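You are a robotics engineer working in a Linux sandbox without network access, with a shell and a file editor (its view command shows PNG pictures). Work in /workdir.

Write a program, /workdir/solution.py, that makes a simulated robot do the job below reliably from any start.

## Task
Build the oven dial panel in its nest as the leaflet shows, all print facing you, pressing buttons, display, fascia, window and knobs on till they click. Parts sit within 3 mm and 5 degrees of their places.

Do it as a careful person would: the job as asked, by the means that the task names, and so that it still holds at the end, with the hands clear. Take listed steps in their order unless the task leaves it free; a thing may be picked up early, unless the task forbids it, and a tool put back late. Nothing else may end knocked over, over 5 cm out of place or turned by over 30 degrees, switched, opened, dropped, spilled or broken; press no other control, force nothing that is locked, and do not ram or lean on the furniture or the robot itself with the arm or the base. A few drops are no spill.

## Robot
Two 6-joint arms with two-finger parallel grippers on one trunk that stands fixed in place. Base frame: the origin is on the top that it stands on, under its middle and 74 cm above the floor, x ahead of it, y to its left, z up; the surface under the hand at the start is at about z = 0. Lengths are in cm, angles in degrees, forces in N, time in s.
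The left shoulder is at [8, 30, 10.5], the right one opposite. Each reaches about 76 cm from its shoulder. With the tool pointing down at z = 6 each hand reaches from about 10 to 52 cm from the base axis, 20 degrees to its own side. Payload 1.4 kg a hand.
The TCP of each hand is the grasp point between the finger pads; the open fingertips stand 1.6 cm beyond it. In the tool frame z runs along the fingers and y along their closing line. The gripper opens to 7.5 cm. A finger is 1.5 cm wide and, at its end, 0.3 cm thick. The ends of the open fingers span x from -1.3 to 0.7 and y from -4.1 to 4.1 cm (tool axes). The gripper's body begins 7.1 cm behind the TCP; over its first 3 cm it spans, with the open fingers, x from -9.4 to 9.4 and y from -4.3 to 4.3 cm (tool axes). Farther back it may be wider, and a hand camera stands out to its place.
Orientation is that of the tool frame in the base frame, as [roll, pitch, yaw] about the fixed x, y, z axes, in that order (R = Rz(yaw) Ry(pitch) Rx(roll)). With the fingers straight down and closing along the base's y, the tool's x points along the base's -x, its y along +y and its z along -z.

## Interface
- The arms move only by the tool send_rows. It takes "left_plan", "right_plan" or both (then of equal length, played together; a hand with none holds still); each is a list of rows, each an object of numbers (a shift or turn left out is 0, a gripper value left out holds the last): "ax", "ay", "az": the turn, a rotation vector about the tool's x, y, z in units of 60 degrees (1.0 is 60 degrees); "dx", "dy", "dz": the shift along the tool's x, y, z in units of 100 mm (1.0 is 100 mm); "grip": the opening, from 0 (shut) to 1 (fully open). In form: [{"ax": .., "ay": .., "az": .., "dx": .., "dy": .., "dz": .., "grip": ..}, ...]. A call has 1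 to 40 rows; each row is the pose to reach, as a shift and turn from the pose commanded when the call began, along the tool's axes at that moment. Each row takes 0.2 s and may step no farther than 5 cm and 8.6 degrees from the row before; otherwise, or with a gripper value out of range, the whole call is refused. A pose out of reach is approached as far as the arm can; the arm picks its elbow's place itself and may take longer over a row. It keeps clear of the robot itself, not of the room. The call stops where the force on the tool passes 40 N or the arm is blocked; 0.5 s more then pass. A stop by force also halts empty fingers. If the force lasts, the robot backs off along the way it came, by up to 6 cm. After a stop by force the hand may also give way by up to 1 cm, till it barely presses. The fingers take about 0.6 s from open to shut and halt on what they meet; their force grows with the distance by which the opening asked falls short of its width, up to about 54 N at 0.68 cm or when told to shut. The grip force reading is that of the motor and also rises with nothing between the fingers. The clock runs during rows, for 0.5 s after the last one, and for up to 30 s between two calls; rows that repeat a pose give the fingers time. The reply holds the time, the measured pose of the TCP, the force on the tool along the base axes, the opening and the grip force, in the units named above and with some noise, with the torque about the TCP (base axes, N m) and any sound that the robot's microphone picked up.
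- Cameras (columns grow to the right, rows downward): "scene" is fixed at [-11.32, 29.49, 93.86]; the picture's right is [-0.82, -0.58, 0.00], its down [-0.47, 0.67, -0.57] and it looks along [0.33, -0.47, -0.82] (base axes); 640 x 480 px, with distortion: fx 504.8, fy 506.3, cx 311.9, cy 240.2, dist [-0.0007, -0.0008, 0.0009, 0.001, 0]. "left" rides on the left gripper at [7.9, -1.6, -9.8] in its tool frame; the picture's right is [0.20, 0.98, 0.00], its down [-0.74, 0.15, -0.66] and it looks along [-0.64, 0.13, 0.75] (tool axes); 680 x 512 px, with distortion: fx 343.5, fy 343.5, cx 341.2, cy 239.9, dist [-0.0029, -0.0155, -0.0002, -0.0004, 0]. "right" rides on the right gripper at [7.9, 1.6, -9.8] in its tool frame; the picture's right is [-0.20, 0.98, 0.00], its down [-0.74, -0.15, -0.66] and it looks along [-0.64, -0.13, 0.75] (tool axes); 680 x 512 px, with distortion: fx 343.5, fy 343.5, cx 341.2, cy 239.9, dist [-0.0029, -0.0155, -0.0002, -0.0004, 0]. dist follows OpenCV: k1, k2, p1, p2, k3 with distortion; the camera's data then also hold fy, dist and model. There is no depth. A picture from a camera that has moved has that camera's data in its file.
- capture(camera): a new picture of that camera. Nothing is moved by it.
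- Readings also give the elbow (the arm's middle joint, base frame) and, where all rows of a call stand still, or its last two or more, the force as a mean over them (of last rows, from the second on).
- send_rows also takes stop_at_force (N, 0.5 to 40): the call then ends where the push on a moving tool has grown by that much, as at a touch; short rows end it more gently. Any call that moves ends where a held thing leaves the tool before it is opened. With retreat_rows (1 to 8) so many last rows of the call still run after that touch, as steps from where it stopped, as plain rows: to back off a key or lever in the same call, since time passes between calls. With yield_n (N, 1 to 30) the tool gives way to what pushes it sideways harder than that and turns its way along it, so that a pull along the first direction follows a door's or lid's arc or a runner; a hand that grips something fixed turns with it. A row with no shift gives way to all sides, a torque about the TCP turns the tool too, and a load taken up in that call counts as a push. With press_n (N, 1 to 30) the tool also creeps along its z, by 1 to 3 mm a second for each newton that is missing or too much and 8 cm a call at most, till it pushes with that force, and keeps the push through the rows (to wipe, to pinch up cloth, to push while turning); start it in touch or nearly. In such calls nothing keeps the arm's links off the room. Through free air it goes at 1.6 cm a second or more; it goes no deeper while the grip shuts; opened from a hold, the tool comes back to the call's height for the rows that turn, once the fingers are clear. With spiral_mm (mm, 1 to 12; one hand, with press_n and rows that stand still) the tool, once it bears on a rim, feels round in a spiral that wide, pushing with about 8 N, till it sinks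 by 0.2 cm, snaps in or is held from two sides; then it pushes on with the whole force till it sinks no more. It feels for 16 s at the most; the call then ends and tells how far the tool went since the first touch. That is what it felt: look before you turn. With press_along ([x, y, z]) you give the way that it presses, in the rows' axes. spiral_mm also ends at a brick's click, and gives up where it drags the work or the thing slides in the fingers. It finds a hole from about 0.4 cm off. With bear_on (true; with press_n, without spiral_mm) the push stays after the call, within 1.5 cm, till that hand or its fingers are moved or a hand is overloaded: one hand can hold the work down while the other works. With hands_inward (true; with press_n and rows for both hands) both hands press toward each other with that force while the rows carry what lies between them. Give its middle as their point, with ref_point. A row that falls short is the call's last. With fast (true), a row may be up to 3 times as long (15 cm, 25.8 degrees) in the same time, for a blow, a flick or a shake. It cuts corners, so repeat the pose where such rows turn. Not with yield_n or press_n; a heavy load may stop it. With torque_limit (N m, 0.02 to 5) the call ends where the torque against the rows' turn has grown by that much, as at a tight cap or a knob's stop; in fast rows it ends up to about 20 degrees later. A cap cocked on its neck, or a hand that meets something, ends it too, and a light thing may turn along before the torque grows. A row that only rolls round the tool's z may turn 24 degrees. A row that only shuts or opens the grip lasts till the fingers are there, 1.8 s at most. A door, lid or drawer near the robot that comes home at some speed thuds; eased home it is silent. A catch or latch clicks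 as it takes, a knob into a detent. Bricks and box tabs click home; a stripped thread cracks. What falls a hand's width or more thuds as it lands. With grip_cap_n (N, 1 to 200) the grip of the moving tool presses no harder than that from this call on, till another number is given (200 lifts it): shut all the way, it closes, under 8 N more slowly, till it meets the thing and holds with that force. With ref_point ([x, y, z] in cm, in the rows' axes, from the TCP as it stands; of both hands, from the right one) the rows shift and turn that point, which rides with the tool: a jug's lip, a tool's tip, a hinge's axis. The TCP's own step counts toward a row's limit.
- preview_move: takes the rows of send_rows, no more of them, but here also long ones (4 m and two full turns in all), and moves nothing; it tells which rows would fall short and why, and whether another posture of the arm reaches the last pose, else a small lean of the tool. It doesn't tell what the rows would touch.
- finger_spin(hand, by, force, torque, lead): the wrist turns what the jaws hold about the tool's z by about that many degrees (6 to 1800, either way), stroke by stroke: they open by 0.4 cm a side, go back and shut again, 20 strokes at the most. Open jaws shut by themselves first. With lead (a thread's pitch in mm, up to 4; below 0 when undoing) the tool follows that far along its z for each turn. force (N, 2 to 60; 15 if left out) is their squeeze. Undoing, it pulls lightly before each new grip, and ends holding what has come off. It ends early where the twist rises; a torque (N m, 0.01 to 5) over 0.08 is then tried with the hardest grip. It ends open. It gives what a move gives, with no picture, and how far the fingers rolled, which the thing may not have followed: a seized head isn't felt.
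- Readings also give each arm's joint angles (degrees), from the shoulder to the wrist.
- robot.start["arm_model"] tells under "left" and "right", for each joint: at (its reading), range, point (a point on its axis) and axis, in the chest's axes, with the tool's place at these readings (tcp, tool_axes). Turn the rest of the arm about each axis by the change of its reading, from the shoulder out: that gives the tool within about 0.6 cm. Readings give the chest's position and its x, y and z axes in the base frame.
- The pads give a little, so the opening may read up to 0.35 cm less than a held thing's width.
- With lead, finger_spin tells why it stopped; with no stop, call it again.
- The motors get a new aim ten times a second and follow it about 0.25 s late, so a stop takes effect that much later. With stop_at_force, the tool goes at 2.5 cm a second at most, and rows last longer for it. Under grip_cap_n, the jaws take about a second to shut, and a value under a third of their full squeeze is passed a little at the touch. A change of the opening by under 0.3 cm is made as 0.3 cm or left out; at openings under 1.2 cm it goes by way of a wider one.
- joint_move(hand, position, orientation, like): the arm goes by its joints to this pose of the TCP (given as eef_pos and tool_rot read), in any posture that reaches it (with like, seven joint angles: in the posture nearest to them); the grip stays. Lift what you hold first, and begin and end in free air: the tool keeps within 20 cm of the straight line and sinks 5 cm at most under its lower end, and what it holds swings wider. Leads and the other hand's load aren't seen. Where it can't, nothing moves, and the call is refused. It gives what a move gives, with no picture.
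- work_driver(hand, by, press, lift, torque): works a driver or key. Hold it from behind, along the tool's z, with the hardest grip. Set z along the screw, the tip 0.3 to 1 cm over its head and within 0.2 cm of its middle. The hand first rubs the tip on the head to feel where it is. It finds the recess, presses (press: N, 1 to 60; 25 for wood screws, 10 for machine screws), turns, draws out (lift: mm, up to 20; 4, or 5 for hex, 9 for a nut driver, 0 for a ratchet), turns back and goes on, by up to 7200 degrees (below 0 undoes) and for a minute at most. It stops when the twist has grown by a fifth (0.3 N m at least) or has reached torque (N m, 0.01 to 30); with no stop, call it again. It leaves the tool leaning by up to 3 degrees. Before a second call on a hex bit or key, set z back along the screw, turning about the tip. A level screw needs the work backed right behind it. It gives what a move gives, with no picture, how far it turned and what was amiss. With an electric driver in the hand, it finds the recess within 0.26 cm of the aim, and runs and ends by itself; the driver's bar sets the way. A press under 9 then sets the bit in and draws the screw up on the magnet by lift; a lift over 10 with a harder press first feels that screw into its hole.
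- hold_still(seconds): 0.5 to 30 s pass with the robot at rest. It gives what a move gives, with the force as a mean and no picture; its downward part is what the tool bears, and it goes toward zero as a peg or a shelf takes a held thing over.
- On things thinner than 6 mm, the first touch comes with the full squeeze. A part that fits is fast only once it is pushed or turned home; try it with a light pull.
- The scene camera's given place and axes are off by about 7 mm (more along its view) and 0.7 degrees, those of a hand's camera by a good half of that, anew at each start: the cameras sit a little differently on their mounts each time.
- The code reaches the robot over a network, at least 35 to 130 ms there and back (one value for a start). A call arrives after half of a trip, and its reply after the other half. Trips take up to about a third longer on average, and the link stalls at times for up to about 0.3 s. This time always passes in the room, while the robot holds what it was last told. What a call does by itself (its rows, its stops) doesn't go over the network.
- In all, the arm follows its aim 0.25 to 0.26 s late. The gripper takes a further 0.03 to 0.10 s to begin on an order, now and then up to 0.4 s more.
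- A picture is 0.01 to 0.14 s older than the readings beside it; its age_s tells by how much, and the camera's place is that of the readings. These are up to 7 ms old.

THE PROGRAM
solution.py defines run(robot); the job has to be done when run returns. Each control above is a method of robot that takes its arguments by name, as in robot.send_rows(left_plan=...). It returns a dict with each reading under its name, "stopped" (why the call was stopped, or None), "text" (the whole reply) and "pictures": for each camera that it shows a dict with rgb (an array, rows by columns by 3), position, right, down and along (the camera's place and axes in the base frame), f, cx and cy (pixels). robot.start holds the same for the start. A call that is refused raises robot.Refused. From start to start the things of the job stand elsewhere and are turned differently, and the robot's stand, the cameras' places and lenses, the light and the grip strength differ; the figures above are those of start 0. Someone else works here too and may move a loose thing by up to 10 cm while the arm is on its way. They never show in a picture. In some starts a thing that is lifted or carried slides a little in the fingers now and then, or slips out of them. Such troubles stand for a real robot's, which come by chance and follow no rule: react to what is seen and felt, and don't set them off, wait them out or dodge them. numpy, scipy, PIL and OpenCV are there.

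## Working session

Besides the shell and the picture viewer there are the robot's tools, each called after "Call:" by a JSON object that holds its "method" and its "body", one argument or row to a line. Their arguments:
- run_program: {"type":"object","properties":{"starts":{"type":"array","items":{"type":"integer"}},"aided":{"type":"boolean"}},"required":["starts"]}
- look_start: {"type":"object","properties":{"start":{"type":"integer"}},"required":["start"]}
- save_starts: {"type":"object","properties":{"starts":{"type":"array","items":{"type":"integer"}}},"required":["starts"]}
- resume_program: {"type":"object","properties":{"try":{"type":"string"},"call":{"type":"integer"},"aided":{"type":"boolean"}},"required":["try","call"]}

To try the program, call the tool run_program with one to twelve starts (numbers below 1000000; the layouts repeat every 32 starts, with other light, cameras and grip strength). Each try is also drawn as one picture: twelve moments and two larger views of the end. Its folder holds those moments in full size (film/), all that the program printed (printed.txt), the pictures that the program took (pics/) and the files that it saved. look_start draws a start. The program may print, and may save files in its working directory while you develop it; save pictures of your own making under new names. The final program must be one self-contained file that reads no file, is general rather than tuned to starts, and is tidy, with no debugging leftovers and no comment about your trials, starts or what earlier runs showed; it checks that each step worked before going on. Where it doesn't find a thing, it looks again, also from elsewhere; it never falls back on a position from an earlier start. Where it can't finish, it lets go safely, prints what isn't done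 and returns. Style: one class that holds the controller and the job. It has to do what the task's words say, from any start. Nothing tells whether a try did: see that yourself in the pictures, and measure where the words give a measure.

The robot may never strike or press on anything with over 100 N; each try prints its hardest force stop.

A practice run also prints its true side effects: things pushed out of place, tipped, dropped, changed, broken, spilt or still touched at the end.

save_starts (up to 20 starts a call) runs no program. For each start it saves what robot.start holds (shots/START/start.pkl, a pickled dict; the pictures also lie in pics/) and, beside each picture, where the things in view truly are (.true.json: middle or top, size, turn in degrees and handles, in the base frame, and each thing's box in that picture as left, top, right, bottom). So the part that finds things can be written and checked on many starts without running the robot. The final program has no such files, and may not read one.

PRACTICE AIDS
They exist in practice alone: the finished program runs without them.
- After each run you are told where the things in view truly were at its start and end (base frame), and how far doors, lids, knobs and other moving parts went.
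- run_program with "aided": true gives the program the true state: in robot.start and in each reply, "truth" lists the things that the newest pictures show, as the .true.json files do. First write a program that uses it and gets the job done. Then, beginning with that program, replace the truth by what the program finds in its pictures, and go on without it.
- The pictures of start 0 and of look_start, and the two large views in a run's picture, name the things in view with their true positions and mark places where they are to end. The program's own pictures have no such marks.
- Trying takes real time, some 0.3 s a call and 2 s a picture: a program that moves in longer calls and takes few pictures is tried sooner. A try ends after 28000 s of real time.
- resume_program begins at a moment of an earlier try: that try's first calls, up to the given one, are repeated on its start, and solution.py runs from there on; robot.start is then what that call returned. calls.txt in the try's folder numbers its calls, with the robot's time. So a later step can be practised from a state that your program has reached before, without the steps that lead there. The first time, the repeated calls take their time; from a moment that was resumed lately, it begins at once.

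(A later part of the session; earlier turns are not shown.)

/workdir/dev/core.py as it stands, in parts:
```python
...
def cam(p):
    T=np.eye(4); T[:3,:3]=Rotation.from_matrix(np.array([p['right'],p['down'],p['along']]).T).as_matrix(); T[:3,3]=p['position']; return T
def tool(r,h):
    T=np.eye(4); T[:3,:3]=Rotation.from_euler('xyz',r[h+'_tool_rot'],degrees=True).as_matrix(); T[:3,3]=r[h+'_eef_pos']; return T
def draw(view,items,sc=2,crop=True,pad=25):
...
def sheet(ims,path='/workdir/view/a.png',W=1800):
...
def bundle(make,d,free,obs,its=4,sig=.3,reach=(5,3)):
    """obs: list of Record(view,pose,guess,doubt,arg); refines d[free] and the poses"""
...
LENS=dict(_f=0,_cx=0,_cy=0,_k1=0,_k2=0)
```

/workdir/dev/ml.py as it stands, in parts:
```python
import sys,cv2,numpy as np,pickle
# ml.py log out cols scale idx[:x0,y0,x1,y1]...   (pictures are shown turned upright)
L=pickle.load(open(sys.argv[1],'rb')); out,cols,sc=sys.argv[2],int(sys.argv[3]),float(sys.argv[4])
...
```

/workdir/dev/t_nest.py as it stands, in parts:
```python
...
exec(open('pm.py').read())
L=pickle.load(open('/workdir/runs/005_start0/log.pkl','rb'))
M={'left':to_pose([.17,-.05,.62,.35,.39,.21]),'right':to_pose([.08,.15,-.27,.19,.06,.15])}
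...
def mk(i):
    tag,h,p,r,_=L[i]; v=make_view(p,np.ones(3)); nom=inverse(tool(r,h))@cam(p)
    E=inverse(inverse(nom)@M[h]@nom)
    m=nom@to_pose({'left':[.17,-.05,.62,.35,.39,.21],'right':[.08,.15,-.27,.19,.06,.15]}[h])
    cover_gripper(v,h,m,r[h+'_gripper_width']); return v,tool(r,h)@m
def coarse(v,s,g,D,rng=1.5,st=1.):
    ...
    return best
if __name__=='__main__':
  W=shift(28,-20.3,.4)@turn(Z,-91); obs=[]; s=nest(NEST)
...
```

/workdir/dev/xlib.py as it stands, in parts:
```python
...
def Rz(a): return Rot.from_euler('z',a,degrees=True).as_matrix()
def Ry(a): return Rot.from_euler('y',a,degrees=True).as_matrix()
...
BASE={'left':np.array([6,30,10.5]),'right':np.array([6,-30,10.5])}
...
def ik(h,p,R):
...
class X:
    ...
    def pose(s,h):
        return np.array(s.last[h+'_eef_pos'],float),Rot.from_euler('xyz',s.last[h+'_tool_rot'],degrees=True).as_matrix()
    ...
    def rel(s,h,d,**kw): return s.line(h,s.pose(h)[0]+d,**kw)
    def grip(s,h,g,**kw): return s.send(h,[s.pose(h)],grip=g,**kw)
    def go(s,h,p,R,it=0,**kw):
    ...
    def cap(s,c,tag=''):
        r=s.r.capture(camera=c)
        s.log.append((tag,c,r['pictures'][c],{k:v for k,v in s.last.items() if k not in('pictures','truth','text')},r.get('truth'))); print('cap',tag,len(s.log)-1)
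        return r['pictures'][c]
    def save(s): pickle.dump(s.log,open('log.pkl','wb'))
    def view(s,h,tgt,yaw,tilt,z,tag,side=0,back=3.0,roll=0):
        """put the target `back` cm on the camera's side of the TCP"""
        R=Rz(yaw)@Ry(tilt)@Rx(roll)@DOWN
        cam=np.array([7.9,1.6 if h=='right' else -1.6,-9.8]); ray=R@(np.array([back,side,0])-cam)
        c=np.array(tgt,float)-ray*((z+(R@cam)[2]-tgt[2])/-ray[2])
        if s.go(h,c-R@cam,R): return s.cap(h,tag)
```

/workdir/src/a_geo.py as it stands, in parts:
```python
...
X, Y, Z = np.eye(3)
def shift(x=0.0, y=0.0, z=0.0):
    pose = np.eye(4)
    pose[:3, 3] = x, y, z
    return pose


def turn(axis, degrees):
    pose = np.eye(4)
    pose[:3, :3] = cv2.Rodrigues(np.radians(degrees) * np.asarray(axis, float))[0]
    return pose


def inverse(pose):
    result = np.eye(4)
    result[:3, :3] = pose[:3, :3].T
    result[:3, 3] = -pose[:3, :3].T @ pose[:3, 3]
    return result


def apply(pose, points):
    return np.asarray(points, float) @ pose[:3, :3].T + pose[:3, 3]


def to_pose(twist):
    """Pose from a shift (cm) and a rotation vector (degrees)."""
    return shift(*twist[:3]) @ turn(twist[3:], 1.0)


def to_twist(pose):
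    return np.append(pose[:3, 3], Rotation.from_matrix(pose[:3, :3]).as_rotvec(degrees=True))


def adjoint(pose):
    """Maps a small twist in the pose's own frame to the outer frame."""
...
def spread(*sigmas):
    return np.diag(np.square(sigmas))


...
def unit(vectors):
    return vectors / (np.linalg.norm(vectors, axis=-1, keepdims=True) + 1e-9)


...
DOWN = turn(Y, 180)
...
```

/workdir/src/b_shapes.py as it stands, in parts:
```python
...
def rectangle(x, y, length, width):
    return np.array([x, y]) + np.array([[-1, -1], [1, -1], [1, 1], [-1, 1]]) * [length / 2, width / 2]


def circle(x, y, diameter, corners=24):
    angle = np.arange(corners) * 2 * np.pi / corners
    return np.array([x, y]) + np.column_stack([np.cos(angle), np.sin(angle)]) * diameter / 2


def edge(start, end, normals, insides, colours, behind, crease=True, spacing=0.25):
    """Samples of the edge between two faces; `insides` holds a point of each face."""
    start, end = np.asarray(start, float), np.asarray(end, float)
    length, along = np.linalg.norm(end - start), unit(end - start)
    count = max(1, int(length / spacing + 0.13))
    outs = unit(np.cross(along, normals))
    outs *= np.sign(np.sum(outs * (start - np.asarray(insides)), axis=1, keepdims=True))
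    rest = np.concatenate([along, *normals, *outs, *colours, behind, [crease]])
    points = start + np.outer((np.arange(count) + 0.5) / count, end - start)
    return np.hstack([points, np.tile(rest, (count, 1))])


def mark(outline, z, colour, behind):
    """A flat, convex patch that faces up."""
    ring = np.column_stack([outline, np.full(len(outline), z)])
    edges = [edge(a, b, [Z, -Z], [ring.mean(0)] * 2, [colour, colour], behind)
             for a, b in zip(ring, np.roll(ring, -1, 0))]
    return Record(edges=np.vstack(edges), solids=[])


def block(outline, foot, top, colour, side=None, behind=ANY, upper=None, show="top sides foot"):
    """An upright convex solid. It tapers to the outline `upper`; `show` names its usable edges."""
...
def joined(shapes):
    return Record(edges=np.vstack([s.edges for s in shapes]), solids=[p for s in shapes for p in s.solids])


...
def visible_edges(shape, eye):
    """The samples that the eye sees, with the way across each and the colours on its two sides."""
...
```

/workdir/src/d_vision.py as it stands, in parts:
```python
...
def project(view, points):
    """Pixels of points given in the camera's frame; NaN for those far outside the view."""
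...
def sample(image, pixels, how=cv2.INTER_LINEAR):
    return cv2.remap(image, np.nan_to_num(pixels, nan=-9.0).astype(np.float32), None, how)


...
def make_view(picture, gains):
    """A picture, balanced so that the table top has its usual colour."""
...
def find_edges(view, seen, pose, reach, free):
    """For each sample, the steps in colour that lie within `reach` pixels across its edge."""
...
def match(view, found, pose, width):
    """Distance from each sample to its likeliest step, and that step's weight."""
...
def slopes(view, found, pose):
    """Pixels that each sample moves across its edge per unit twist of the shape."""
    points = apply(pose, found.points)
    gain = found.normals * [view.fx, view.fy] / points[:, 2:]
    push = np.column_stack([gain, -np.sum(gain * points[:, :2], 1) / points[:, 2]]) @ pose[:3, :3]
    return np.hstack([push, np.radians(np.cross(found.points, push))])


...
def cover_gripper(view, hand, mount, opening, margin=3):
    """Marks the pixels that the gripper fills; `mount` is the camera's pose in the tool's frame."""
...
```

View /workdir/view/a.png

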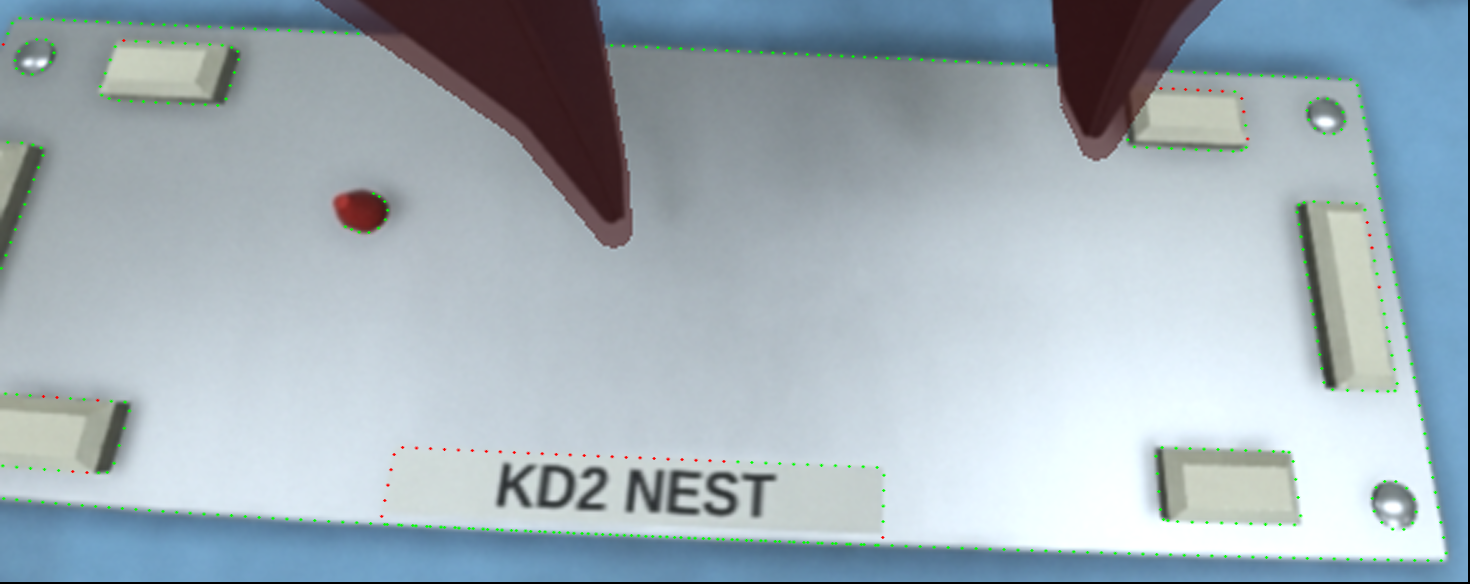

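```bash
cd /workdir
cat > dev/e3.py <<'E'
def run(robot):
    x=X(robot)
    th={}
    for t in robot.start['truth']: th.setdefault(t['name'],[]).append(t)
    def az(h,t): return np.degrees(np.arctan2(t[1]-BASE[h][1],t[0]-BASE[h][0]))
    def near(t): return min(BASE,key=lambda h:np.hypot(*(BASE[h][:2]-np.array(t[:2]))))
    def views(h,t,tag,z,lst):
        for dy,tilt,dz,back in lst: x.view(h,t,az(h,t)+dy,tilt,z+dz,tag,back=back)
    def up(h):
        q=ik(h,*x.pose(h)); p,R=x.pose(h); x.go(h,[p[0],p[1],11],Rz(q[0]+q[5])@DOWN)
    def home(h): up(h); x.go(h,[30,42 if h=='left' else -42,13],DOWN)
    def at(t,u,z): return np.append(np.array(t['centre'][:2])+u*np.array([np.cos(np.radians(t['yaw'])),np.sin(np.radians(t['yaw']))]),z)
    W='left' if th['grey back plate'][0]['centre'][1]>30 else 'right'
    n=np.array([28,20 if W=='left' else -20,.4])
    A=[(0,12,0,3),(0,-10,1,4),(-85,20,0,3),(-95,0,0,2),(85,20,0,3),(95,0,0,2)]
    B=[(0,5,0,2),(-85,20,0,3),(85,20,0,3)]
    for h in BASE: home(h)
    for h in BASE:
        x.go(h,[25,BASE[h][1]*1.5 if h!=W else BASE[h][1],9],Ry(8)@DOWN)
        for g in [1,.7,.4,.2,0,1]: x.grip(h,g); x.cap(h,'grip')
        home(h)
    views(W,n,'nest',6,A); views(W,n+[0,9,0],'nest',5,B); views(W,n-[0,9,0],'nest',5,B)
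    x.go(W,n+[0,0,6],Rz(90)@DOWN,it=1)
    tr=[]
    for ax in range(3):
        for s in [1]*6+[-1]*12+[1]*6:
            d=np.zeros(3); d[ax]=.1*s; x.rel(W,d,quiet=True); tr.append((ax,s,x.last[W+'_eef_pos'],x.last[W+'_joint angles'],x.last[W+'_wrist_force']))
            if len(tr)%6==0: x.cap(W,'step')
    pickle.dump(tr,open('steps.pkl','wb')); home(W)
    for name,tag,z,zz in [('grey back plate','plate',.5,6.5),('dial board','board',1.8,7),('black fascia','fascia',3.3,7.5)]:
        t=th[name][0]; h=near(t['centre'])
        views(h,at(t,0,z),tag,zz,A); views(h,at(t,8,z),tag,zz,B); views(h,at(t,-8,z),tag,zz,B); home(h)
    t=th['red button'][0]; h=near(t['centre']); views(h,at(t,0,1),'tray',6,A); views(h,at(t,-8,1),'tray',5.5,B); home(h)
    for name,tag in [('digit display','display'),('display window','window')]:
        if name in th:
            t=th[name][0]; h=near(t['centre']); views(h,at(t,0,1),tag,7,[(0,0,0,2),(0,-20,0,1),(-85,20,0,3),(-100,0,0,2),(85,20,0,3),(100,0,0,2)]); home(h)
    x.save(); print('\n'*5+' '*3000)
E
cat dev/xlib.py dev/e3.py > solution.py
```

```text
(no output)
```

Call:
{"method": "run_program", "body": {
  "starts": [3,8],
  "aided": true
}}

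```text
start 3: the program ran to its end; ended at 299 s after 254 calls; force stops 0; side effects: none; picture: runs/006_start3/film.png
truly, at the start (base frame, cm): grey back plate middle [27.7, 60.1, 1.4], turned 93.0 degrees; dial board middle [29.6, 36.0, 3.1], turned -144.0 degrees; brass spacer middle [15.5, 11.4, 1.3], turned -73.0 degrees; brass spacer middle [16.6, 7.7, 1.3], turned -73.0 degrees; brass spacer middle [17.7, 4.1, 1.3], turned -73.0 degrees; brass spacer middle [18.8, 0.5, 1.3], turned -73.0 degrees; red button middle [14.0, -1.6, 1.3], turned -73.0 degrees; yellow button middle [16.3, -9.3, 1.3], turned -73.0 degrees; white button middle [12.9, 2.2, 1.3], turned -73.0 degrees; blue button middle [15.2, -5.5, 1.3], turned -73.0 degrees; green button middle [11.7, 6.0, 1.3], turned -73.0 degrees; silver-topped knob middle [20.0, -3.5, 1.3], turned -73.0 degrees; silver-topped knob middle [21.4, -8.0, 1.3], turned -73.0 degrees; digit display middle [9.8, 56.3, 0.6], turned -37.0 degrees; black fascia middle [40.6, -1.6, 1.7], turned -82.0 degrees; display window middle [43.3, 50.0, 1.4], turned -90.0 degrees
truly, at the end (base frame, cm): grey back plate middle [27.7, 60.1, 1.4], turned 93.0 degrees; dial board middle [27.2, 36.6, 3.1], turned -119.0 degrees; brass spacer middle [15.5, 11.4, 1.3], turned -73.0 degrees; brass spacer middle [16.6, 7.7, 1.3], turned -73.0 degrees; brass spacer middle [17.7, 4.1, 1.3], turned -73.0 degrees; brass spacer middle [18.8, 0.5, 1.3], turned -73.0 degrees; red button middle [14.0, -1.6, 1.3], turned -73.0 degrees; yellow button middle [16.3, -9.3, 1.3], turned -73.0 degrees; white button middle [13.1, 1.2, 1.3], turned -73.0 degrees; blue button middle [15.2, -5.5, 1.3], turned -73.0 degrees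; green button middle [11.7, 6.0, 1.3], turned -73.0 degrees; silver-topped knob middle [20.0, -3.5, 1.3], turned -73.0 degrees; silver-topped knob middle [21.4, -8.0, 1.3], turned -73.0 degrees; digit display middle [9.8, 56.3, 0.6], turned -37.0 degrees; black fascia middle [40.6, -1.6, 1.7], turned -82.0 degrees; display window middle [43.3, 50.0, 1.4], turned -90.0 degrees

start 8: the program ran to its end; ended at 294 s after 251 calls; force stops 0; side effects: none; picture: runs/006_start8/film.png
truly, at the start (base frame, cm): grey back plate middle [15.6, 56.1, 1.4], turned 132.0 degrees; dial board middle [26.6, 32.8, 2.9], turned 15.0 degrees; brass spacer middle [30.9, 3.6, 1.3], turned -92.0 degrees; brass spacer middle [30.7, -0.2, 1.3], turned -92.0 degrees; brass spacer middle [30.6, -4.0, 1.3], turned -92.0 degrees; brass spacer middle [30.4, -7.8, 1.3], turned -92.0 degrees; red button middle [25.2, -8.2, 1.3], turned -92.0 degrees; orange button middle [25.7, 3.8, 1.3], turned -92.0 degrees; yellow button middle [24.9, -16.2, 1.3], turned -92.0 degrees; white button middle [25.4, -4.2, 1.3], turned -92.0 degrees; blue button middle [25.1, -12.2, 1.3], turned -92.0 degrees; green button middle [25.5, -0.2, 1.3], turned -92.0 degrees; silver-topped knob middle [30.3, -11.9, 1.3], turned -92.0 degrees; silver-topped knob middle [30.1, -16.6, 1.3], turned -92.0 degrees; digit display middle [34.1, 54.3, 0.9], turned 37.0 degrees; black fascia middle [40.4, -10.0, 1.7], turned -93.0 degrees
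truly, at the end (base frame, cm): grey back plate middle [15.6, 56.1, 1.4], turned 132.0 degrees; dial board middle [25.0, 33.3, 3.0], turned 25.0 degrees; brass spacer middle [30.9, 3.6, 1.3], turned -92.0 degrees; brass spacer middle [30.7, -0.2, 1.3], turned -92.0 degrees; brass spacer middle [30.6, -4.0, 1.3], turned -92.0 degrees; brass spacer middle [30.4, -7.8, 1.3], turned -92.0 degrees; red button middle [25.2, -8.2, 1.3], turned -92.0 degrees; orange button middle [25.7, 3.8, 1.3], turned -92.0 degrees; yellow button middle [24.9, -16.2, 1.3], turned -92.0 degrees; white button middle [26.0, -4.4, 1.3], turned -82.0 degrees; blue button middle [25.1, -12.2, 1.3], turned -92.0 degrees; green button middle [25.5, -0.2, 1.3], turned -92.0 degrees; silver-topped knob middle [30.3, -11.9, 1.3], turned -92.0 degrees; silver-topped knob middle [30.1, -16.6, 1.3], turned -92.0 degrees; digit display middle [34.1, 54.3, 0.9], turned 37.0 degrees; black fascia middle [40.4, -10.0, 1.7], turned -93.0 degrees
```

```bash
cd /workdir; for d in runs/00[6-9]*; do echo $d; grep -E "^cap" $d/printed.txt | awk '{if($2!=p){printf "%s %s; ",$2,$3; p=$2}}'; echo; grep -v "None" $d/printed.txt | grep ^move | cut -c1-200; done; python3 - <<'E'
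import pickle,glob,numpy as np
np.set_printoptions(precision=2,suppress=True,linewidth=200)
for f in sorted(glob.glob('/workdir/runs/*/steps.pkl')):
    tr=pickle.load(open(f,'rb'))
    for ax in range(3):
        P=np.array([t[2] for t in tr if t[0]==ax]); P=(P-P[0])*10
        print(ax); print(P.T.round(1))
    break
E
```

```text
runs/006_start3
grip 0; nest 12; step 24; plate 36; board 46; fascia 58; tray 63; display 72; window 78; 
runs/006_start8
grip 0; nest 12; step 24; plate 36; board 48; fascia 60; tray 69; display 78; 
0
[[ 0.   0.1  0.1  0.3  0.3  0.4  0.4  0.3  0.3  0.3  0.3  0.2 -1.5 -2.6 -3.  -3.  -4.4 -4.5 -4.5 -4.5 -4.5 -4.5 -4.5 -4.8]
 [ 0.   0.3  0.3  0.5  0.6  1.1  1.1  1.1  1.2  0.7  0.7  0.6  1.1  1.   1.1  1.3  1.3  1.3  1.3  1.3  1.2  1.3  1.3  1.4]
 [ 0.   0.   0.   0.1 -0.2 -1.3 -1.3 -1.4 -1.4 -0.7 -0.7 -0.1 -0.5 -0.8 -0.5  0.   0.   0.  -0.1  0.   0.  -0.4 -0.4 -1.2]]
1
[[ 0.   0.1  0.6  0.8  0.8  1.1  1.1  1.1  1.   1.1  0.8  0.4  0.4  0.3  0.1 -0.1 -0.3 -0.3 -0.2 -0.2 -0.3 -0.1  0.2  0.5]
 [ 0.   0.3  1.4  2.7  2.9  3.8  3.7  3.7  3.1  2.8  1.5  0.3 -0.4 -0.9 -2.2 -3.1 -3.9 -4.7 -4.6 -4.7 -4.  -3.7 -3.  -2. ]
 [ 0.   0.   0.3  0.1  0.1  0.3  0.4  0.4  0.4  0.3  0.4  0.2  0.4  0.4 -0.1  0.   0.3  0.3  0.3  0.4  0.4  0.3  0.3  0.1]]
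2
[[ 0.  -0.2 -0.4 -0.7 -1.3 -0.6 -0.5 -0.4 -0.4 -0.1  0.6  1.8  2.2  2.6  2.4  2.5  2.   2.7  2.7  2.7  2.6  1.4  1.4  0.3]
 [ 0.   0.1  0.3  0.4  0.6  0.5  0.7  0.7  0.7  0.8  0.6 -0.4  0.2  0.3  0.2  0.4  0.6  0.2  0.4  0.4  0.5  0.5  0.5  1. ]
 [ 0.   0.1  0.9  0.9  1.5  3.1  3.1  3.1  3.1  3.   3.1  3.   2.4  1.7  1.  -0.3 -1.4 -1.9 -1.9 -1.9 -1.9 -1.8 -1.8 -1.2]]
```

```bash
cd /workdir
cat >> dev/core.py <<'E'
def gbundle(make,d,free,groups,its=6,sig=.3):
    """groups: Record(pose,guess,doubt,items=[(view,arg)]) sharing one pose"""
    d=dict(d); d0=dict(d)
    for it in range(its):
        A=np.eye(len(free))/sig**2; b=np.array([(d0[k]-d[k])/sig**2 for k in free]); cache={}
        for o in groups:
            pr=np.linalg.inv(o.doubt); Hpp=pr.copy(); Hpd=np.zeros((6,len(free))); bp=-pr@to_twist(inverse(o.guess)@o.pose); sh=[]
            for v,arg in o.items:
                if arg not in cache:
                    s=make(d,*arg); cache[arg]=s,[(make({**d,k:d[k]+1e-4},*arg).edges[:,:3]-s.edges[:,:3])/1e-4 for k in free]
                s,D=cache[arg]; seen=visible_edges(s,inverse(o.pose)[:3,3]); f=find_edges(v,seen,o.pose,8 if it<its/2 else 4,v.free)
                if f is None: continue
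                g,w=match(v,f,o.pose,4 if it<its/3 else 2 if it<2*its/3 else 1); J=slopes(v,f,o.pose); idx=seen.index[f.usable]
                P=np.column_stack([np.sum(J[:,:3]*e[idx],1) for e in D]); sh.append(w.mean())
                Hpp+=J.T*w@J; Hpd+=J.T*w@P; bp+=J.T*w@g; A+=P.T*w@P; b+=P.T*w@g
            A-=Hpd.T@np.linalg.solve(Hpp,Hpd); b-=Hpd.T@np.linalg.solve(Hpp,bp); o.lin=Hpp,Hpd,bp; o.share=np.mean(sh)
        x=np.linalg.solve(A,b)
        for k,v in zip(free,x): d[k]+=v
        for o in groups: Hpp,Hpd,bp=o.lin; o.pose=o.pose@to_pose(np.linalg.solve(Hpp,bp-Hpd@x))
    print('dict('+','.join(f'{k}={d[k]:.3f}' for k in d)+')'); print('share',np.mean([o.share for o in groups]))
    return d
E
cat > dev/t.py <<'E'
from core import *
exec(open('pm.py').read())
def fingers(d,w,side=1):
    out=[]
    for s in (1,-1):
        V=lambda k:np.array([d[k+'x'],s*(d[k+'y']+w/2),d[k+'z']])
        m=np.array([-0.5,s*(w/2+.6),-4])
        for a,b,n0 in (('a','b',30),('b','c',16),('c','d',2),('d','e',6),('e','f',40)):
            if w<3 and b in 'ef': continue
            if a=='c': continue
            A,B=V(a),V(b); A,B=A+(B-A)*.08,B+(A-B)*.08
            eye=np.array([7.86,1.62*side,-9.8]); n=unit(np.cross(B-A,m-A)); n*=np.sign(n@(eye-A))
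            out.append(edge(A,B,[n,-n],[m,m],[DARK,DARK],ANY,spacing=np.linalg.norm(B-A)/n0))
        A=np.array([d['tx'],s*(w/2+.02),d['tz']]); B=A+[0,s*.1,0]; n=unit(np.cross(B-A,m-A)); n*=np.sign(n@(eye-A))
        out.append(edge(A,B,[n,-n],[m,m],[DARK,DARK],ANY,spacing=.025))
    return Record(edges=np.vstack(out),solids=[])
F=dict(ax=0.922,ay=2.109,az=-5.313,bx=0.897,by=0.562,bz=-1.532,cx=0.872,cy=0.15,cz=.9,dx=.55,dy=0,dz=1.1,ex=-0.4,ey=-0.1,ez=1.,fx=-4.672,fy=0.058,fz=-3.952,tx=.8,tz=1.1)
G=[]
def group(h,lst):
    p,r=lst[0]; g=inverse(cam(p))@tool(r,h); A=adjoint(inverse(g))
    o=Record(guess=g,doubt=A@spread(.22,.22,.42,.3,.3,.3)@A.T,items=[(make_view(p,np.ones(3)),(round(r[h+'_gripper_width'],2),1 if h=='right' else -1)) for p,r in lst])
    v,arg=o.items[0]; s=fingers(F,*arg); best=None
    for dx,dy in product((-.4,0,.4),repeat=2):
        f=fit(v,s,g,o.doubt,(20,10,5),start=shift(dx,dy)@g)
        if best is None or f.count>best.count: best=f
    o.pose=best.pose; G.append(o)
for run in ['006_start3','006_start8']:
    L=pickle.load(open(f'/workdir/runs/{run}/log.pkl','rb'))
    for h in ['left','right']: group(h,[(l[2],l[3]) for l in L if l[0]=='grip' and l[1]==h])
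L=pickle.load(open('/workdir/runs/005_start0/log.pkl','rb')); group('left',[(L[i][2],L[i][3]) for i in (47,58,59,60,61,62)])
for s in range(32):
    st=pickle.load(open(f'/workdir/shots/{s}/start.pkl','rb'))
    for h in ['left','right']: group(h,[(st['pictures'][h],st)])
d=gbundle(fingers,F,list(F),G,15,sig=.15)
E=np.array([to_twist(o.guess@inverse(o.pose)) for o in G]); print(E.mean(0),E.std(0)); print(E[:5]); print(E[[11,12,21,22,5]])
ims=[]
for k in (0,3,4):
    v,arg=G[1].items[k]; s=fingers(d,*arg); keep=s.edges[:,2]>-1.5; ims.append(draw(v,[(Record(edges=s.edges[keep],solids=[]),G[1].pose)],3.5,pad=10))
sheet(ims)
E
cd dev; time python3 t.py; cp t.py t_fing.py
```

```text
dict(ax=0.742,ay=2.360,az=-5.182,bx=0.743,by=0.755,bz=-1.339,cx=0.737,cy=0.356,cz=0.935,dx=0.370,dy=0.023,dz=1.511,ex=-0.682,ey=-0.044,ez=1.046,fx=-4.993,fy=0.233,fz=-3.715,tx=0.786,tz=1.264)
share 0.7896411535537632
[ 0.02 -0.   -0.19 -0.01  0.11  0.04] [0.2  0.24 0.42 0.21 0.15 0.24]
[[ 0.05  0.15 -0.24  0.07  0.4  -0.05]
 [ 0.15 -0.11 -0.15 -0.15  0.16 -0.38]
 [-0.03 -0.19  0.09 -0.02 -0.26  0.28]
 [-0.2   0.22 -0.02 -0.12  0.28  0.01]
 [ 0.21 -0.04  0.44  0.29  0.25  0.5 ]]
[[ 0.06  0.11 -0.21  0.08  0.18 -0.09]
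 [ 0.14 -0.12 -0.12 -0.1   0.12 -0.29]
 [-0.1  -0.19  0.11  0.01 -0.13  0.18]
 [-0.17  0.21 -0.04 -0.1   0.18  0.03]
 [ 0.17 -0.08  0.41  0.32  0.3   0.36]]
real	0m13.935s
user	0m13.059s
sys	0m0.804s
```

View /workdir/view/a.png

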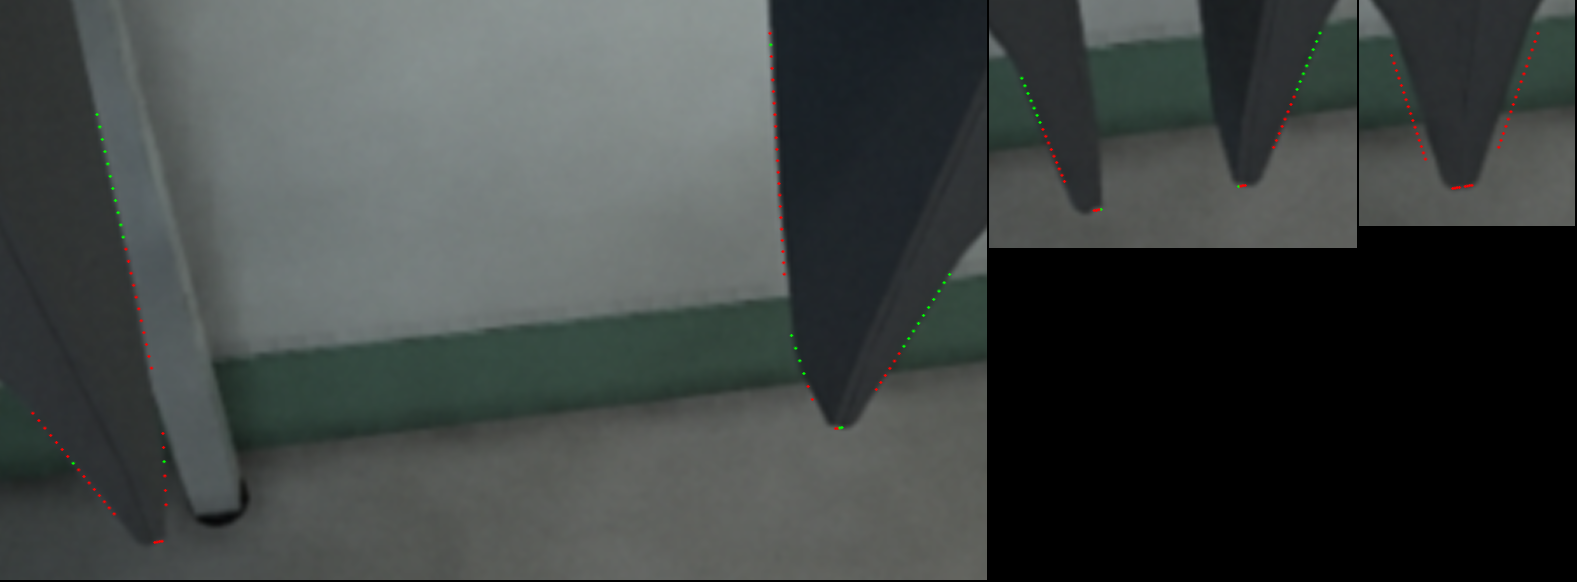

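```bash
cd /workdir/dev; sed -i 's/\[DARK,DARK\],ANY/[BLACK,BLACK],GREY/g; s/if l\[0\]==.grip. and l\[1\]==h\]/if l[0]=="grip" and l[1]==h and l[3][h+"_gripper_width"]>1]/; s/(47,58,59,60,61,62)/(47,58,59,60,61)/; s/^F=dict.*/F=dict(ax=0.742,ay=2.360,az=-5.182,bx=0.743,by=0.755,bz=-1.339,cx=0.737,cy=0.356,cz=0.935,dx=0.370,dy=0.023,dz=1.511,ex=-0.682,ey=-0.044,ez=1.046,fx=-4.993,fy=0.233,fz=-3.715,tx=0.786,tz=1.264)/' t_fing.py; sed -i '/^ims=\[\]/,$d' t_fing.py; python3 t_fing.py
cat > pm.py <<'E'
LABELS=[RED,(195,115,35),(200,180,45),WHITE,(45,85,165),(45,140,70)]
def nest(d):
    s=[block(rectangle(0,0,d['L'],d['W']),-d['t'],0,LIGHT,None,TABLE),mark(rectangle(0,d['ly'],d['lL'],d['lW']),0,ANY,ANY)]
    def guide(x,y,l,w): return [block(rectangle(x,y,l,w),0,d['h'],ANY,None,ANY,show='sides foot'),block(rectangle(x,y,l,w),d['h'],d['h2'],ANY,None,ANY,upper=rectangle(x,y,l-2*d['c'],w-2*d['c']),show='top sides foot')]
    for sx in (1,-1):
        s+=guide(sx*d['ex'],0,d['eL'],d['eW'])
        for sy in (1,-1):
            s+=guide(sx*d['gx'],sy*d['gy'],d['gL'],d['gW'])
            s.append(mark(circle(sx*d['sx'],sy*d['sy'],d['sd'],12),d['sz'],ANY,ANY))
    s.append(block(circle(d['px'],d['py'],d['pd'],12),0,d['ph'],RED,None,LIGHT,show='sides foot'))
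    return joined(s)
NEST=dict(L=29.6,W=9.4,t=0.4,ly=-4.06,lL=9,lW=1.26,ex=13.6,eL=1.2,eW=3.6,h=0.35,h2=.6,c=.25,gx=10.75,gy=3.53,gL=2.4,gW=1.2,sx=13.9,sy=3.78,sd=0.85,sz=0.1,px=-6,py=0.8,pd=0.78,ph=0.5)
def board(d):
    s=[block(rectangle(0,0,d['L'],d['W']),-.16,0,GREEN,None,ANY)]
    for sx in (1,-1):
        for sy in (1,-1):
            s+=[mark(circle(sx*d['hx'],sy*d['hy'],d['hD'],12),0,GOLD,GREEN),mark(circle(sx*d['hx'],sy*d['hy'],d['hd'],8),0,BLACK,GOLD)]
        x=sx*d['kx']
        s.append(block(rectangle(x,d['ky'],d['kL'],d['kW']),0,d['kh'],LIGHT,None,GREEN,show='top'))
        s.append(block(circle(x,d['ky'],d['bd'],12),d['kh'],d['bh'],ANY,None,ANY,show='sides'))
        s.append(block(circle(x,d['ky'],d['sd'],12),d['bh'],d['sh'],ANY,None,ANY,show='sides'))
    for k,c in zip((-3,-2,-1,1,2,3),LABELS):
        x=np.sign(k)*(d['x0']+(abs(k)-1)*d['dx'])
        s+=[mark(rectangle(x,d['ly'],d['lL'],d['lW']),0,c,GREEN),block(rectangle(x,d['sy'],d['sL'],d['sW']),0,d['swh'],BLACK,None,GREEN)]
    s.append(block(rectangle(d['ox'],d['oy'],d['oL'],d['oW']),0,d['oh'],BLACK,None,GREEN))
    return joined(s)
BOARD=dict(L=24.8,W=4.6,hx=9.8,hy=1.4,hD=.9,hd=.45,kx=10.8,ky=0,kL=1.2,kW=1.2,kh=.65,bd=.75,bh=1.8,sd=.6,sh=2.6,x0=4.1,dx=1.8,ly=-1.15,lL=1.2,lW=.5,sy=0,sL=1.2,sW=1.2,swh=.35,ox=0,oy=.45,oL=3.8,oW=.8,oh=.5)
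def plate(d):
    s=[block(rectangle(0,0,d['L'],d['W']),0,d['h'],GREY,None,ANY)]; s[0].solids=[]
    for sg in (1,-1):
        s.append(block(rectangle(0,sg*d['ty'],d['tL'],d['tt']),d['h'],d['th'],ANY,None,ANY,show='top'))
        s.append(block(rectangle(sg*d['tx'],0,d['tt'],d['tW']),d['h'],d['th'],ANY,None,ANY,show='top'))
        for sy in (1,-1): s.append(block(circle(sg*d['px'],sy*d['py'],d['pd'],8),d['f']+.3,d['ph'],ANY,None,ANY,show='sides'))
    s+=[mark(circle(d['rx'],d['ry'],d['rD'],24),d['f'],RED,GREY),mark(circle(d['rx'],d['ry'],d['rd'],12),d['f'],GREY,RED)]
    return joined(s)
PLATE=dict(L=26,W=5.8,h=.8,ty=2.55,tx=12.65,tL=24,tW=4,tt=.2,th=1.15,px=9.8,py=1.4,pd=.38,ph=2.3,f=.3,rx=-6,ry=.8,rD=1.8,rd=.95)
def fascia(d):
    s=[block(rectangle(0,0,d['L'],d['W']),0,d['h'],BLACK,None,ANY)]; z=d['h']
    for sg in (1,-1):
        s.append(mark(circle(sg*d['kx'],d['ky'],d['kd'],12),z,ANY,ANY))
        for k in range(3): s.append(mark(circle(sg*(d['x0']+k*d['dx']),d['by'],d['bd'],20),z,ANY,ANY))
    s.append(mark(rectangle(0,d['wy'],d['wL'],d['wW']),z,ANY,ANY))
    s.append(mark(rectangle(0,d['ly'],d['lL'],d['lW']),z,WHITE,BLACK))
    return joined(s)
FASCIA=dict(L=26,W=5.8,h=3.3,kx=10.8,ky=0,kd=1.0,x0=4.1,dx=1.8,by=0,bd=1.55,wy=0,wL=5.2,wW=2.4,ly=2.1,lL=17,lW=.12)
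E
cat > data.py <<'E'
from core import *
exec(open('pm.py').read())
MOUNT={('006_start3','left'):[.05,.15,-.24,.07,.4,-.05],('006_start3','right'):[.15,-.11,-.15,-.15,.16,-.38],('006_start8','left'):[-.03,-.19,.09,0,-.26,.28],('006_start8','right'):[-.2,.22,0,-.12,.28,0],('005_start0','left'):[.21,-.04,.44,.29,.25,.5],('005_start0','right'):[.08,.15,-.46,.19,.06,.15]}
LOG={r:pickle.load(open(f'/workdir/runs/{r}/log.pkl','rb')) for r in ['005_start0','006_start3','006_start8']}
def mk(run,i):
    tag,h,p,r,_=LOG[run][i]; v=make_view(p,np.ones(3)); m=inverse(tool(r,h))@cam(p)@to_pose(MOUNT[run,h])
    cover_gripper(v,h,m,r[h+'_gripper_width']); return v,tool(r,h)@m
def coarse(v,s,g,D,rng=1.6,st=.8):
    best=None
    for dx,dy in product(np.arange(-rng,rng+.1,st),repeat=2):
        f=fit(v,s,g,D,(16,8,4),start=g@shift(dx,dy))
        if best is None or f.count>best.count: best=f
    return best
def collect(s,lst,D=spread(1.5,1.5,.7,2.5,2.5,3),least=.55):
    obs=[]
    for run,idx,W in lst:
        for i in idx:
            v,C=mk(run,i); g=inverse(C)@W; f=coarse(v,s,g,D)
            if f.share>least: obs.append(Record(view=v,guess=g,doubt=D,pose=f.pose,C=C,i=i,run=run,W=W))
            else: print('skip',run,i,round(f.share,2))
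    return obs
E
cat > t.py <<'E'
from data import *
obs=collect(board(BOARD),[('005_start0',range(29,39),shift(38.5,13.9,1.56)@turn(Z,-93)),('006_start3',range(46,58),shift(27.2,36.6,1.56)@turn(Z,-119))])
d=bundle(board,BOARD,[k for k in BOARD if k not in('L','bh','sh')],obs,10)
d2=bundle(board,{**d,**LENS},[k for k in BOARD if k not in('L','bh','sh')]+list(LENS),obs,10)
ims=[draw(o.view,[(board(d2),o.pose)],2,pad=8) for o in obs[-12::5]]
obs=collect(plate(PLATE),[('006_start3',range(36,46),shift(27.7,60.1,0)@turn(Z,93)),('006_start8',range(36,48),shift(15.6,56.1,0)@turn(Z,132))],least=.4)
d=bundle(plate,PLATE,[k for k in PLATE if k not in('L','ph')],obs,10)
ims+=[draw(o.view,[(plate(d),o.pose)],2,pad=8) for o in obs[1::6]]
sheet(ims,W=2000)
E
time python3 t.py
```

```text
dict(ax=0.666,ay=2.387,az=-5.158,bx=0.667,by=0.756,bz=-1.253,cx=0.651,cy=0.379,cz=0.939,dx=0.333,dy=0.031,dz=1.606,ex=-0.737,ey=-0.038,ez=1.182,fx=-5.124,fy=0.239,fz=-3.679,tx=0.696,tz=1.366)
share 0.8366693844770715
[ 0.02 -0.   -0.08 -0.01  0.1   0.04] [0.2  0.24 0.42 0.21 0.16 0.24]
[[ 0.04  0.15 -0.13  0.07  0.37 -0.07]
 [ 0.16 -0.11 -0.04 -0.11  0.19 -0.37]
 [-0.04 -0.18  0.2   0.   -0.28  0.28]
 [-0.19  0.22  0.09 -0.12  0.31 -0.01]
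 [ 0.2  -0.04  0.54  0.31  0.24  0.5 ]]
[[ 0.04  0.1  -0.1   0.04  0.18 -0.11]
 [ 0.15 -0.12 -0.02 -0.11  0.15 -0.29]
 [-0.12 -0.19  0.21 -0.   -0.12  0.19]
 [-0.16  0.21  0.07 -0.11  0.2   0.04]
 [ 0.16 -0.08  0.52  0.32  0.27  0.35]]
skip 006_start3 50 0.49
skip 006_start3 57 0.43
dict(L=24.800,W=4.598,hx=9.997,hy=1.397,hD=0.852,hd=0.449,kx=10.732,ky=0.012,kL=1.149,kW=1.412,kh=0.782,bd=0.716,bh=1.800,sd=0.473,sh=2.600,x0=4.102,dx=1.800,ly=-1.150,lL=1.224,lW=0.470,sy=0.006,sL=1.195,sW=1.197,swh=0.394,ox=-0.004,oy=0.408,oL=3.812,oW=0.908,oh=0.576)
sd>.02: {'kL': 0.03, 'kh': 0.02}
share 0.755 [0.72 0.68 0.72 0.75 0.67 0.7  0.73 0.7  0.69 0.71 0.87 0.81 0.79 0.75 0.79 0.76 0.83 0.81 0.79 0.86]
dict(L=24.800,W=4.596,hx=9.996,hy=1.396,hD=0.852,hd=0.449,kx=10.704,ky=0.011,kL=1.199,kW=1.414,kh=0.783,bd=0.764,bh=1.800,sd=0.428,sh=2.600,x0=4.100,dx=1.799,ly=-1.149,lL=1.224,lW=0.469,sy=0.007,sL=1.194,sW=1.196,swh=0.397,ox=-0.004,oy=0.409,oL=3.809,oW=0.907,oh=0.579,_f=-0.064,_cx=-0.050,_cy=-0.023,_k1=-0.003,_k2=-0.001)
sd>.02: {'kL': 0.03, 'kh': 0.02, '_f': 0.05, '_cx': 0.02, '_cy': 0.04, '_k1': 0.03, '_k2': 0.02}
share 0.758 [0.72 0.68 0.72 0.74 0.67 0.7  0.73 0.71 0.68 0.72 0.86 0.81 0.8  0.75 0.79 0.76 0.84 0.81 0.79 0.87]Traceback (most recent call last):
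  File "/workdir/dev/t.py", line 7, in <module>
    d=bundle(plate,PLATE,[k for k in PLATE if k not in('L','ph')],obs,10)
  File "/workdir/dev/core.py", line 36, in bundle
    s=make(d,*arg); cache[arg]=s,[(make({**d,k:d[k]+1e-4},*arg).edges[:,:3]-s.edges[:,:3])/1e-4 for k in free]
                                   ~~~~~~~~~~~~~~~~~~~~~~~~~~~~~~~~~~~~~~~~^~~~~~~~~~~~~~
ValueError: operands could not be broadcast together with shapes (1360,3) (1356,3) 

real	0m31.760s
user	0m31.667s
sys	0m0.203s
```

View /workdir/view/a.png

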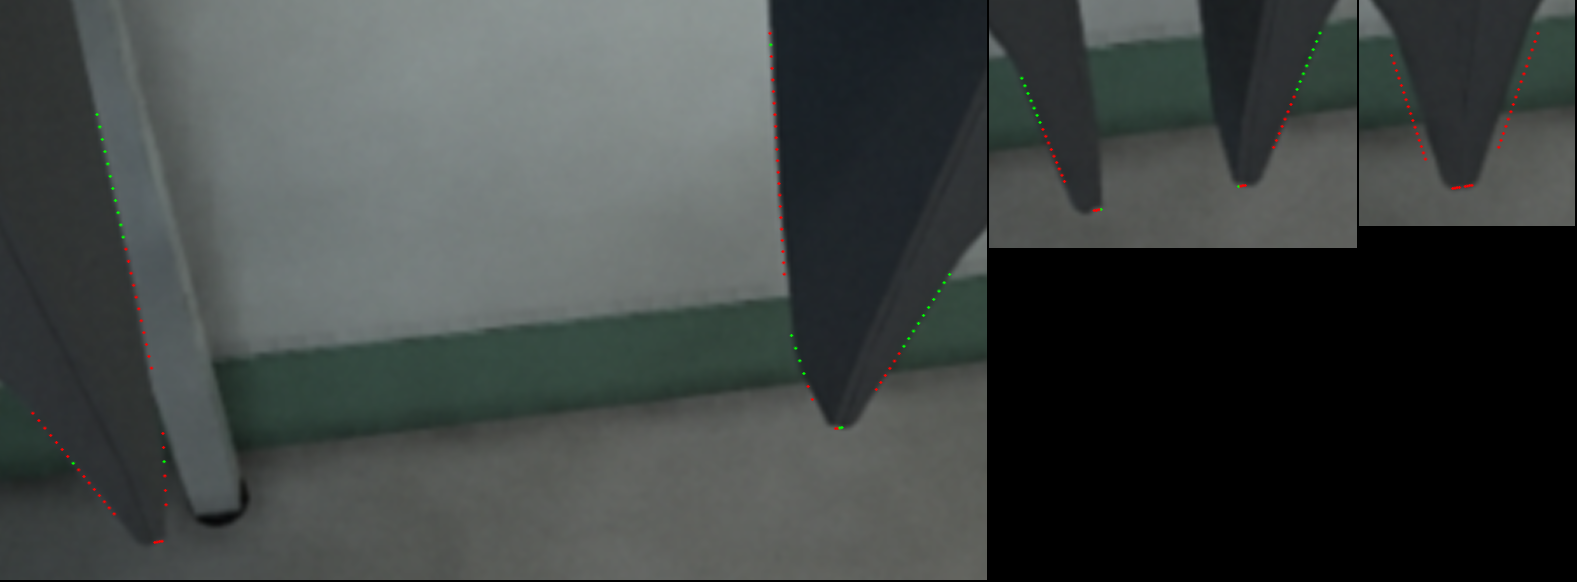

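```bash
cd /workdir/dev
sed -i 's/spacing + 0.13))/spacing + 0.1337))/' ../src/b_shapes.py
python3 - <<'E'
s=open('data.py').read()
import re
s=re.sub(r"MOUNT=.*","MOUNT={('006_start3','left'):[.04,.15,-.13,.07,.37,-.07],('006_start3','right'):[.16,-.11,-.04,-.11,.19,-.37],('006_start8','left'):[-.04,-.18,.2,0,-.28,.28],('006_start8','right'):[-.19,.22,.09,-.12,.31,0],('005_start0','left'):[.2,-.04,.54,.31,.24,.5],('005_start0','right'):[.08,.15,-.36,.19,.06,.15]}",s)
open('data.py','w').write(s)
s=open('pm.py').read()
s=re.sub(r"BOARD=dict.*","BOARD=dict(L=24.8,W=4.6,hx=10,hy=1.4,hD=.85,hd=.45,kx=10.9,ky=0,kL=1.3,kW=1.4,kh=.8,bd=.75,bh=1.8,sd=.6,sh=2.6,x0=4.1,dx=1.8,ly=-1.15,lL=1.22,lW=.47,sy=0,sL=1.2,sW=1.2,swh=.4,ox=0,oy=.4,oL=3.8,oW=.9,oh=.58)",s)
s=s.replace("px=9.8","px=10.")
open('pm.py','w').write(s)
E
cat > t.py <<'E'
from data import *
def ortho(v,T,z,x0,x1,y0,y1,s=60,ax=None):
    x,y=np.meshgrid(np.arange(x0,x1,1/s),np.arange(y1,y0,-1/s)); P=np.stack([x,y,x*0+z] if ax is None else [x,x*0+z,y],-1)
    im=np.clip(sample(v.rgb,project(v,apply(T,P)),cv2.INTER_CUBIC),0,255).astype('u1')[:,:,::-1].copy()
    for k in range(int(np.ceil(x0)),int(x1)+1):
        u=int((k-x0)*s); cv2.putText(im,str(k),(u-6,10),0,.35,(0,255,255))
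        for j in range(int(np.ceil(y0)),int(y1)+1): cv2.circle(im,(u,int((y1-j)*s)),1,(255,0,255),-1)
    return im
if __name__=='__main__':
  obs=collect(board(BOARD),[('006_start3',range(46,58),shift(27.2,36.6,1.56)@turn(Z,-119))]); ims=[]
  for o in obs:
    e=inverse(o.pose)[:3,3]
    if abs(e[1])>5:
        sg=np.sign(e[0]) or 1; ims.append(ortho(o.view,o.pose,0,*sorted([sg*6.5,sg*12.8]),-.5,3.6,60,1))
  ims=ims[:5]
  obs=collect(plate(PLATE),[('006_start3',range(36,46),shift(27.7,60.1,0)@turn(Z,93)),('006_start8',range(36,48),shift(15.6,56.1,0)@turn(Z,132))],least=.4)
  d=bundle(plate,PLATE,[k for k in PLATE if k not in('L','ph')],obs,12)
  ims+=[draw(o.view,[(plate(d),o.pose)],1.6,pad=8) for o in obs[1::8]]
  obs=collect(fascia(FASCIA),[('005_start0',range(8,16),shift(40.1,-50,0)@turn(Z,96)),('006_start3',range(58,63),shift(40.6,-1.6,0)@turn(Z,-82)),('006_start8',range(60,69),shift(40.4,-10,0)@turn(Z,-93))],least=.4)
  d=bundle(fascia,FASCIA,[k for k in FASCIA if k not in('L',)],obs,12)
  ims+=[ortho(o.view,o.pose,d['h'],-13.5,13.5,-3.2,3.2,36) for o in obs[-8:-6]]
  sheet(ims,W=2000)
E
time python3 t.py; cp t.py t_ortho.py
```

```text
dict(L=26.000,W=5.810,h=0.624,ty=2.518,tx=12.636,tL=23.922,tW=3.920,tt=0.126,th=1.013,px=9.990,py=1.393,pd=0.397,ph=2.300,f=0.161,rx=-5.991,ry=0.785,rD=1.842,rd=0.976)
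sd>.02: {'h': 0.03, 'tL': 0.03, 'tW': 0.04, 'th': 0.03, 'f': 0.03}
share 0.593 [0.71 0.65 0.61 0.44 0.61 0.62 0.56 0.63 0.66 0.57 0.64 0.52 0.61 0.65 0.6  0.62 0.46 0.65 0.53 0.55 0.58 0.57]
dict(L=26.000,W=5.792,h=3.302,kx=10.602,ky=0.005,kd=1.087,x0=4.107,dx=1.800,by=0.006,bd=1.545,wy=0.006,wL=5.202,wW=2.388,ly=2.088,lL=16.844,lW=0.120)
sd>.02: {'lL': 0.02}
share 0.854 [0.92 0.87 0.72 0.9  0.88 0.89 0.83 0.9  0.9  0.85 0.87 0.89 0.85 0.87 0.87 0.83 0.78 0.87 0.88 0.78 0.82 0.83]
real	0m26.856s
user	0m26.613s
sys	0m0.346s
```

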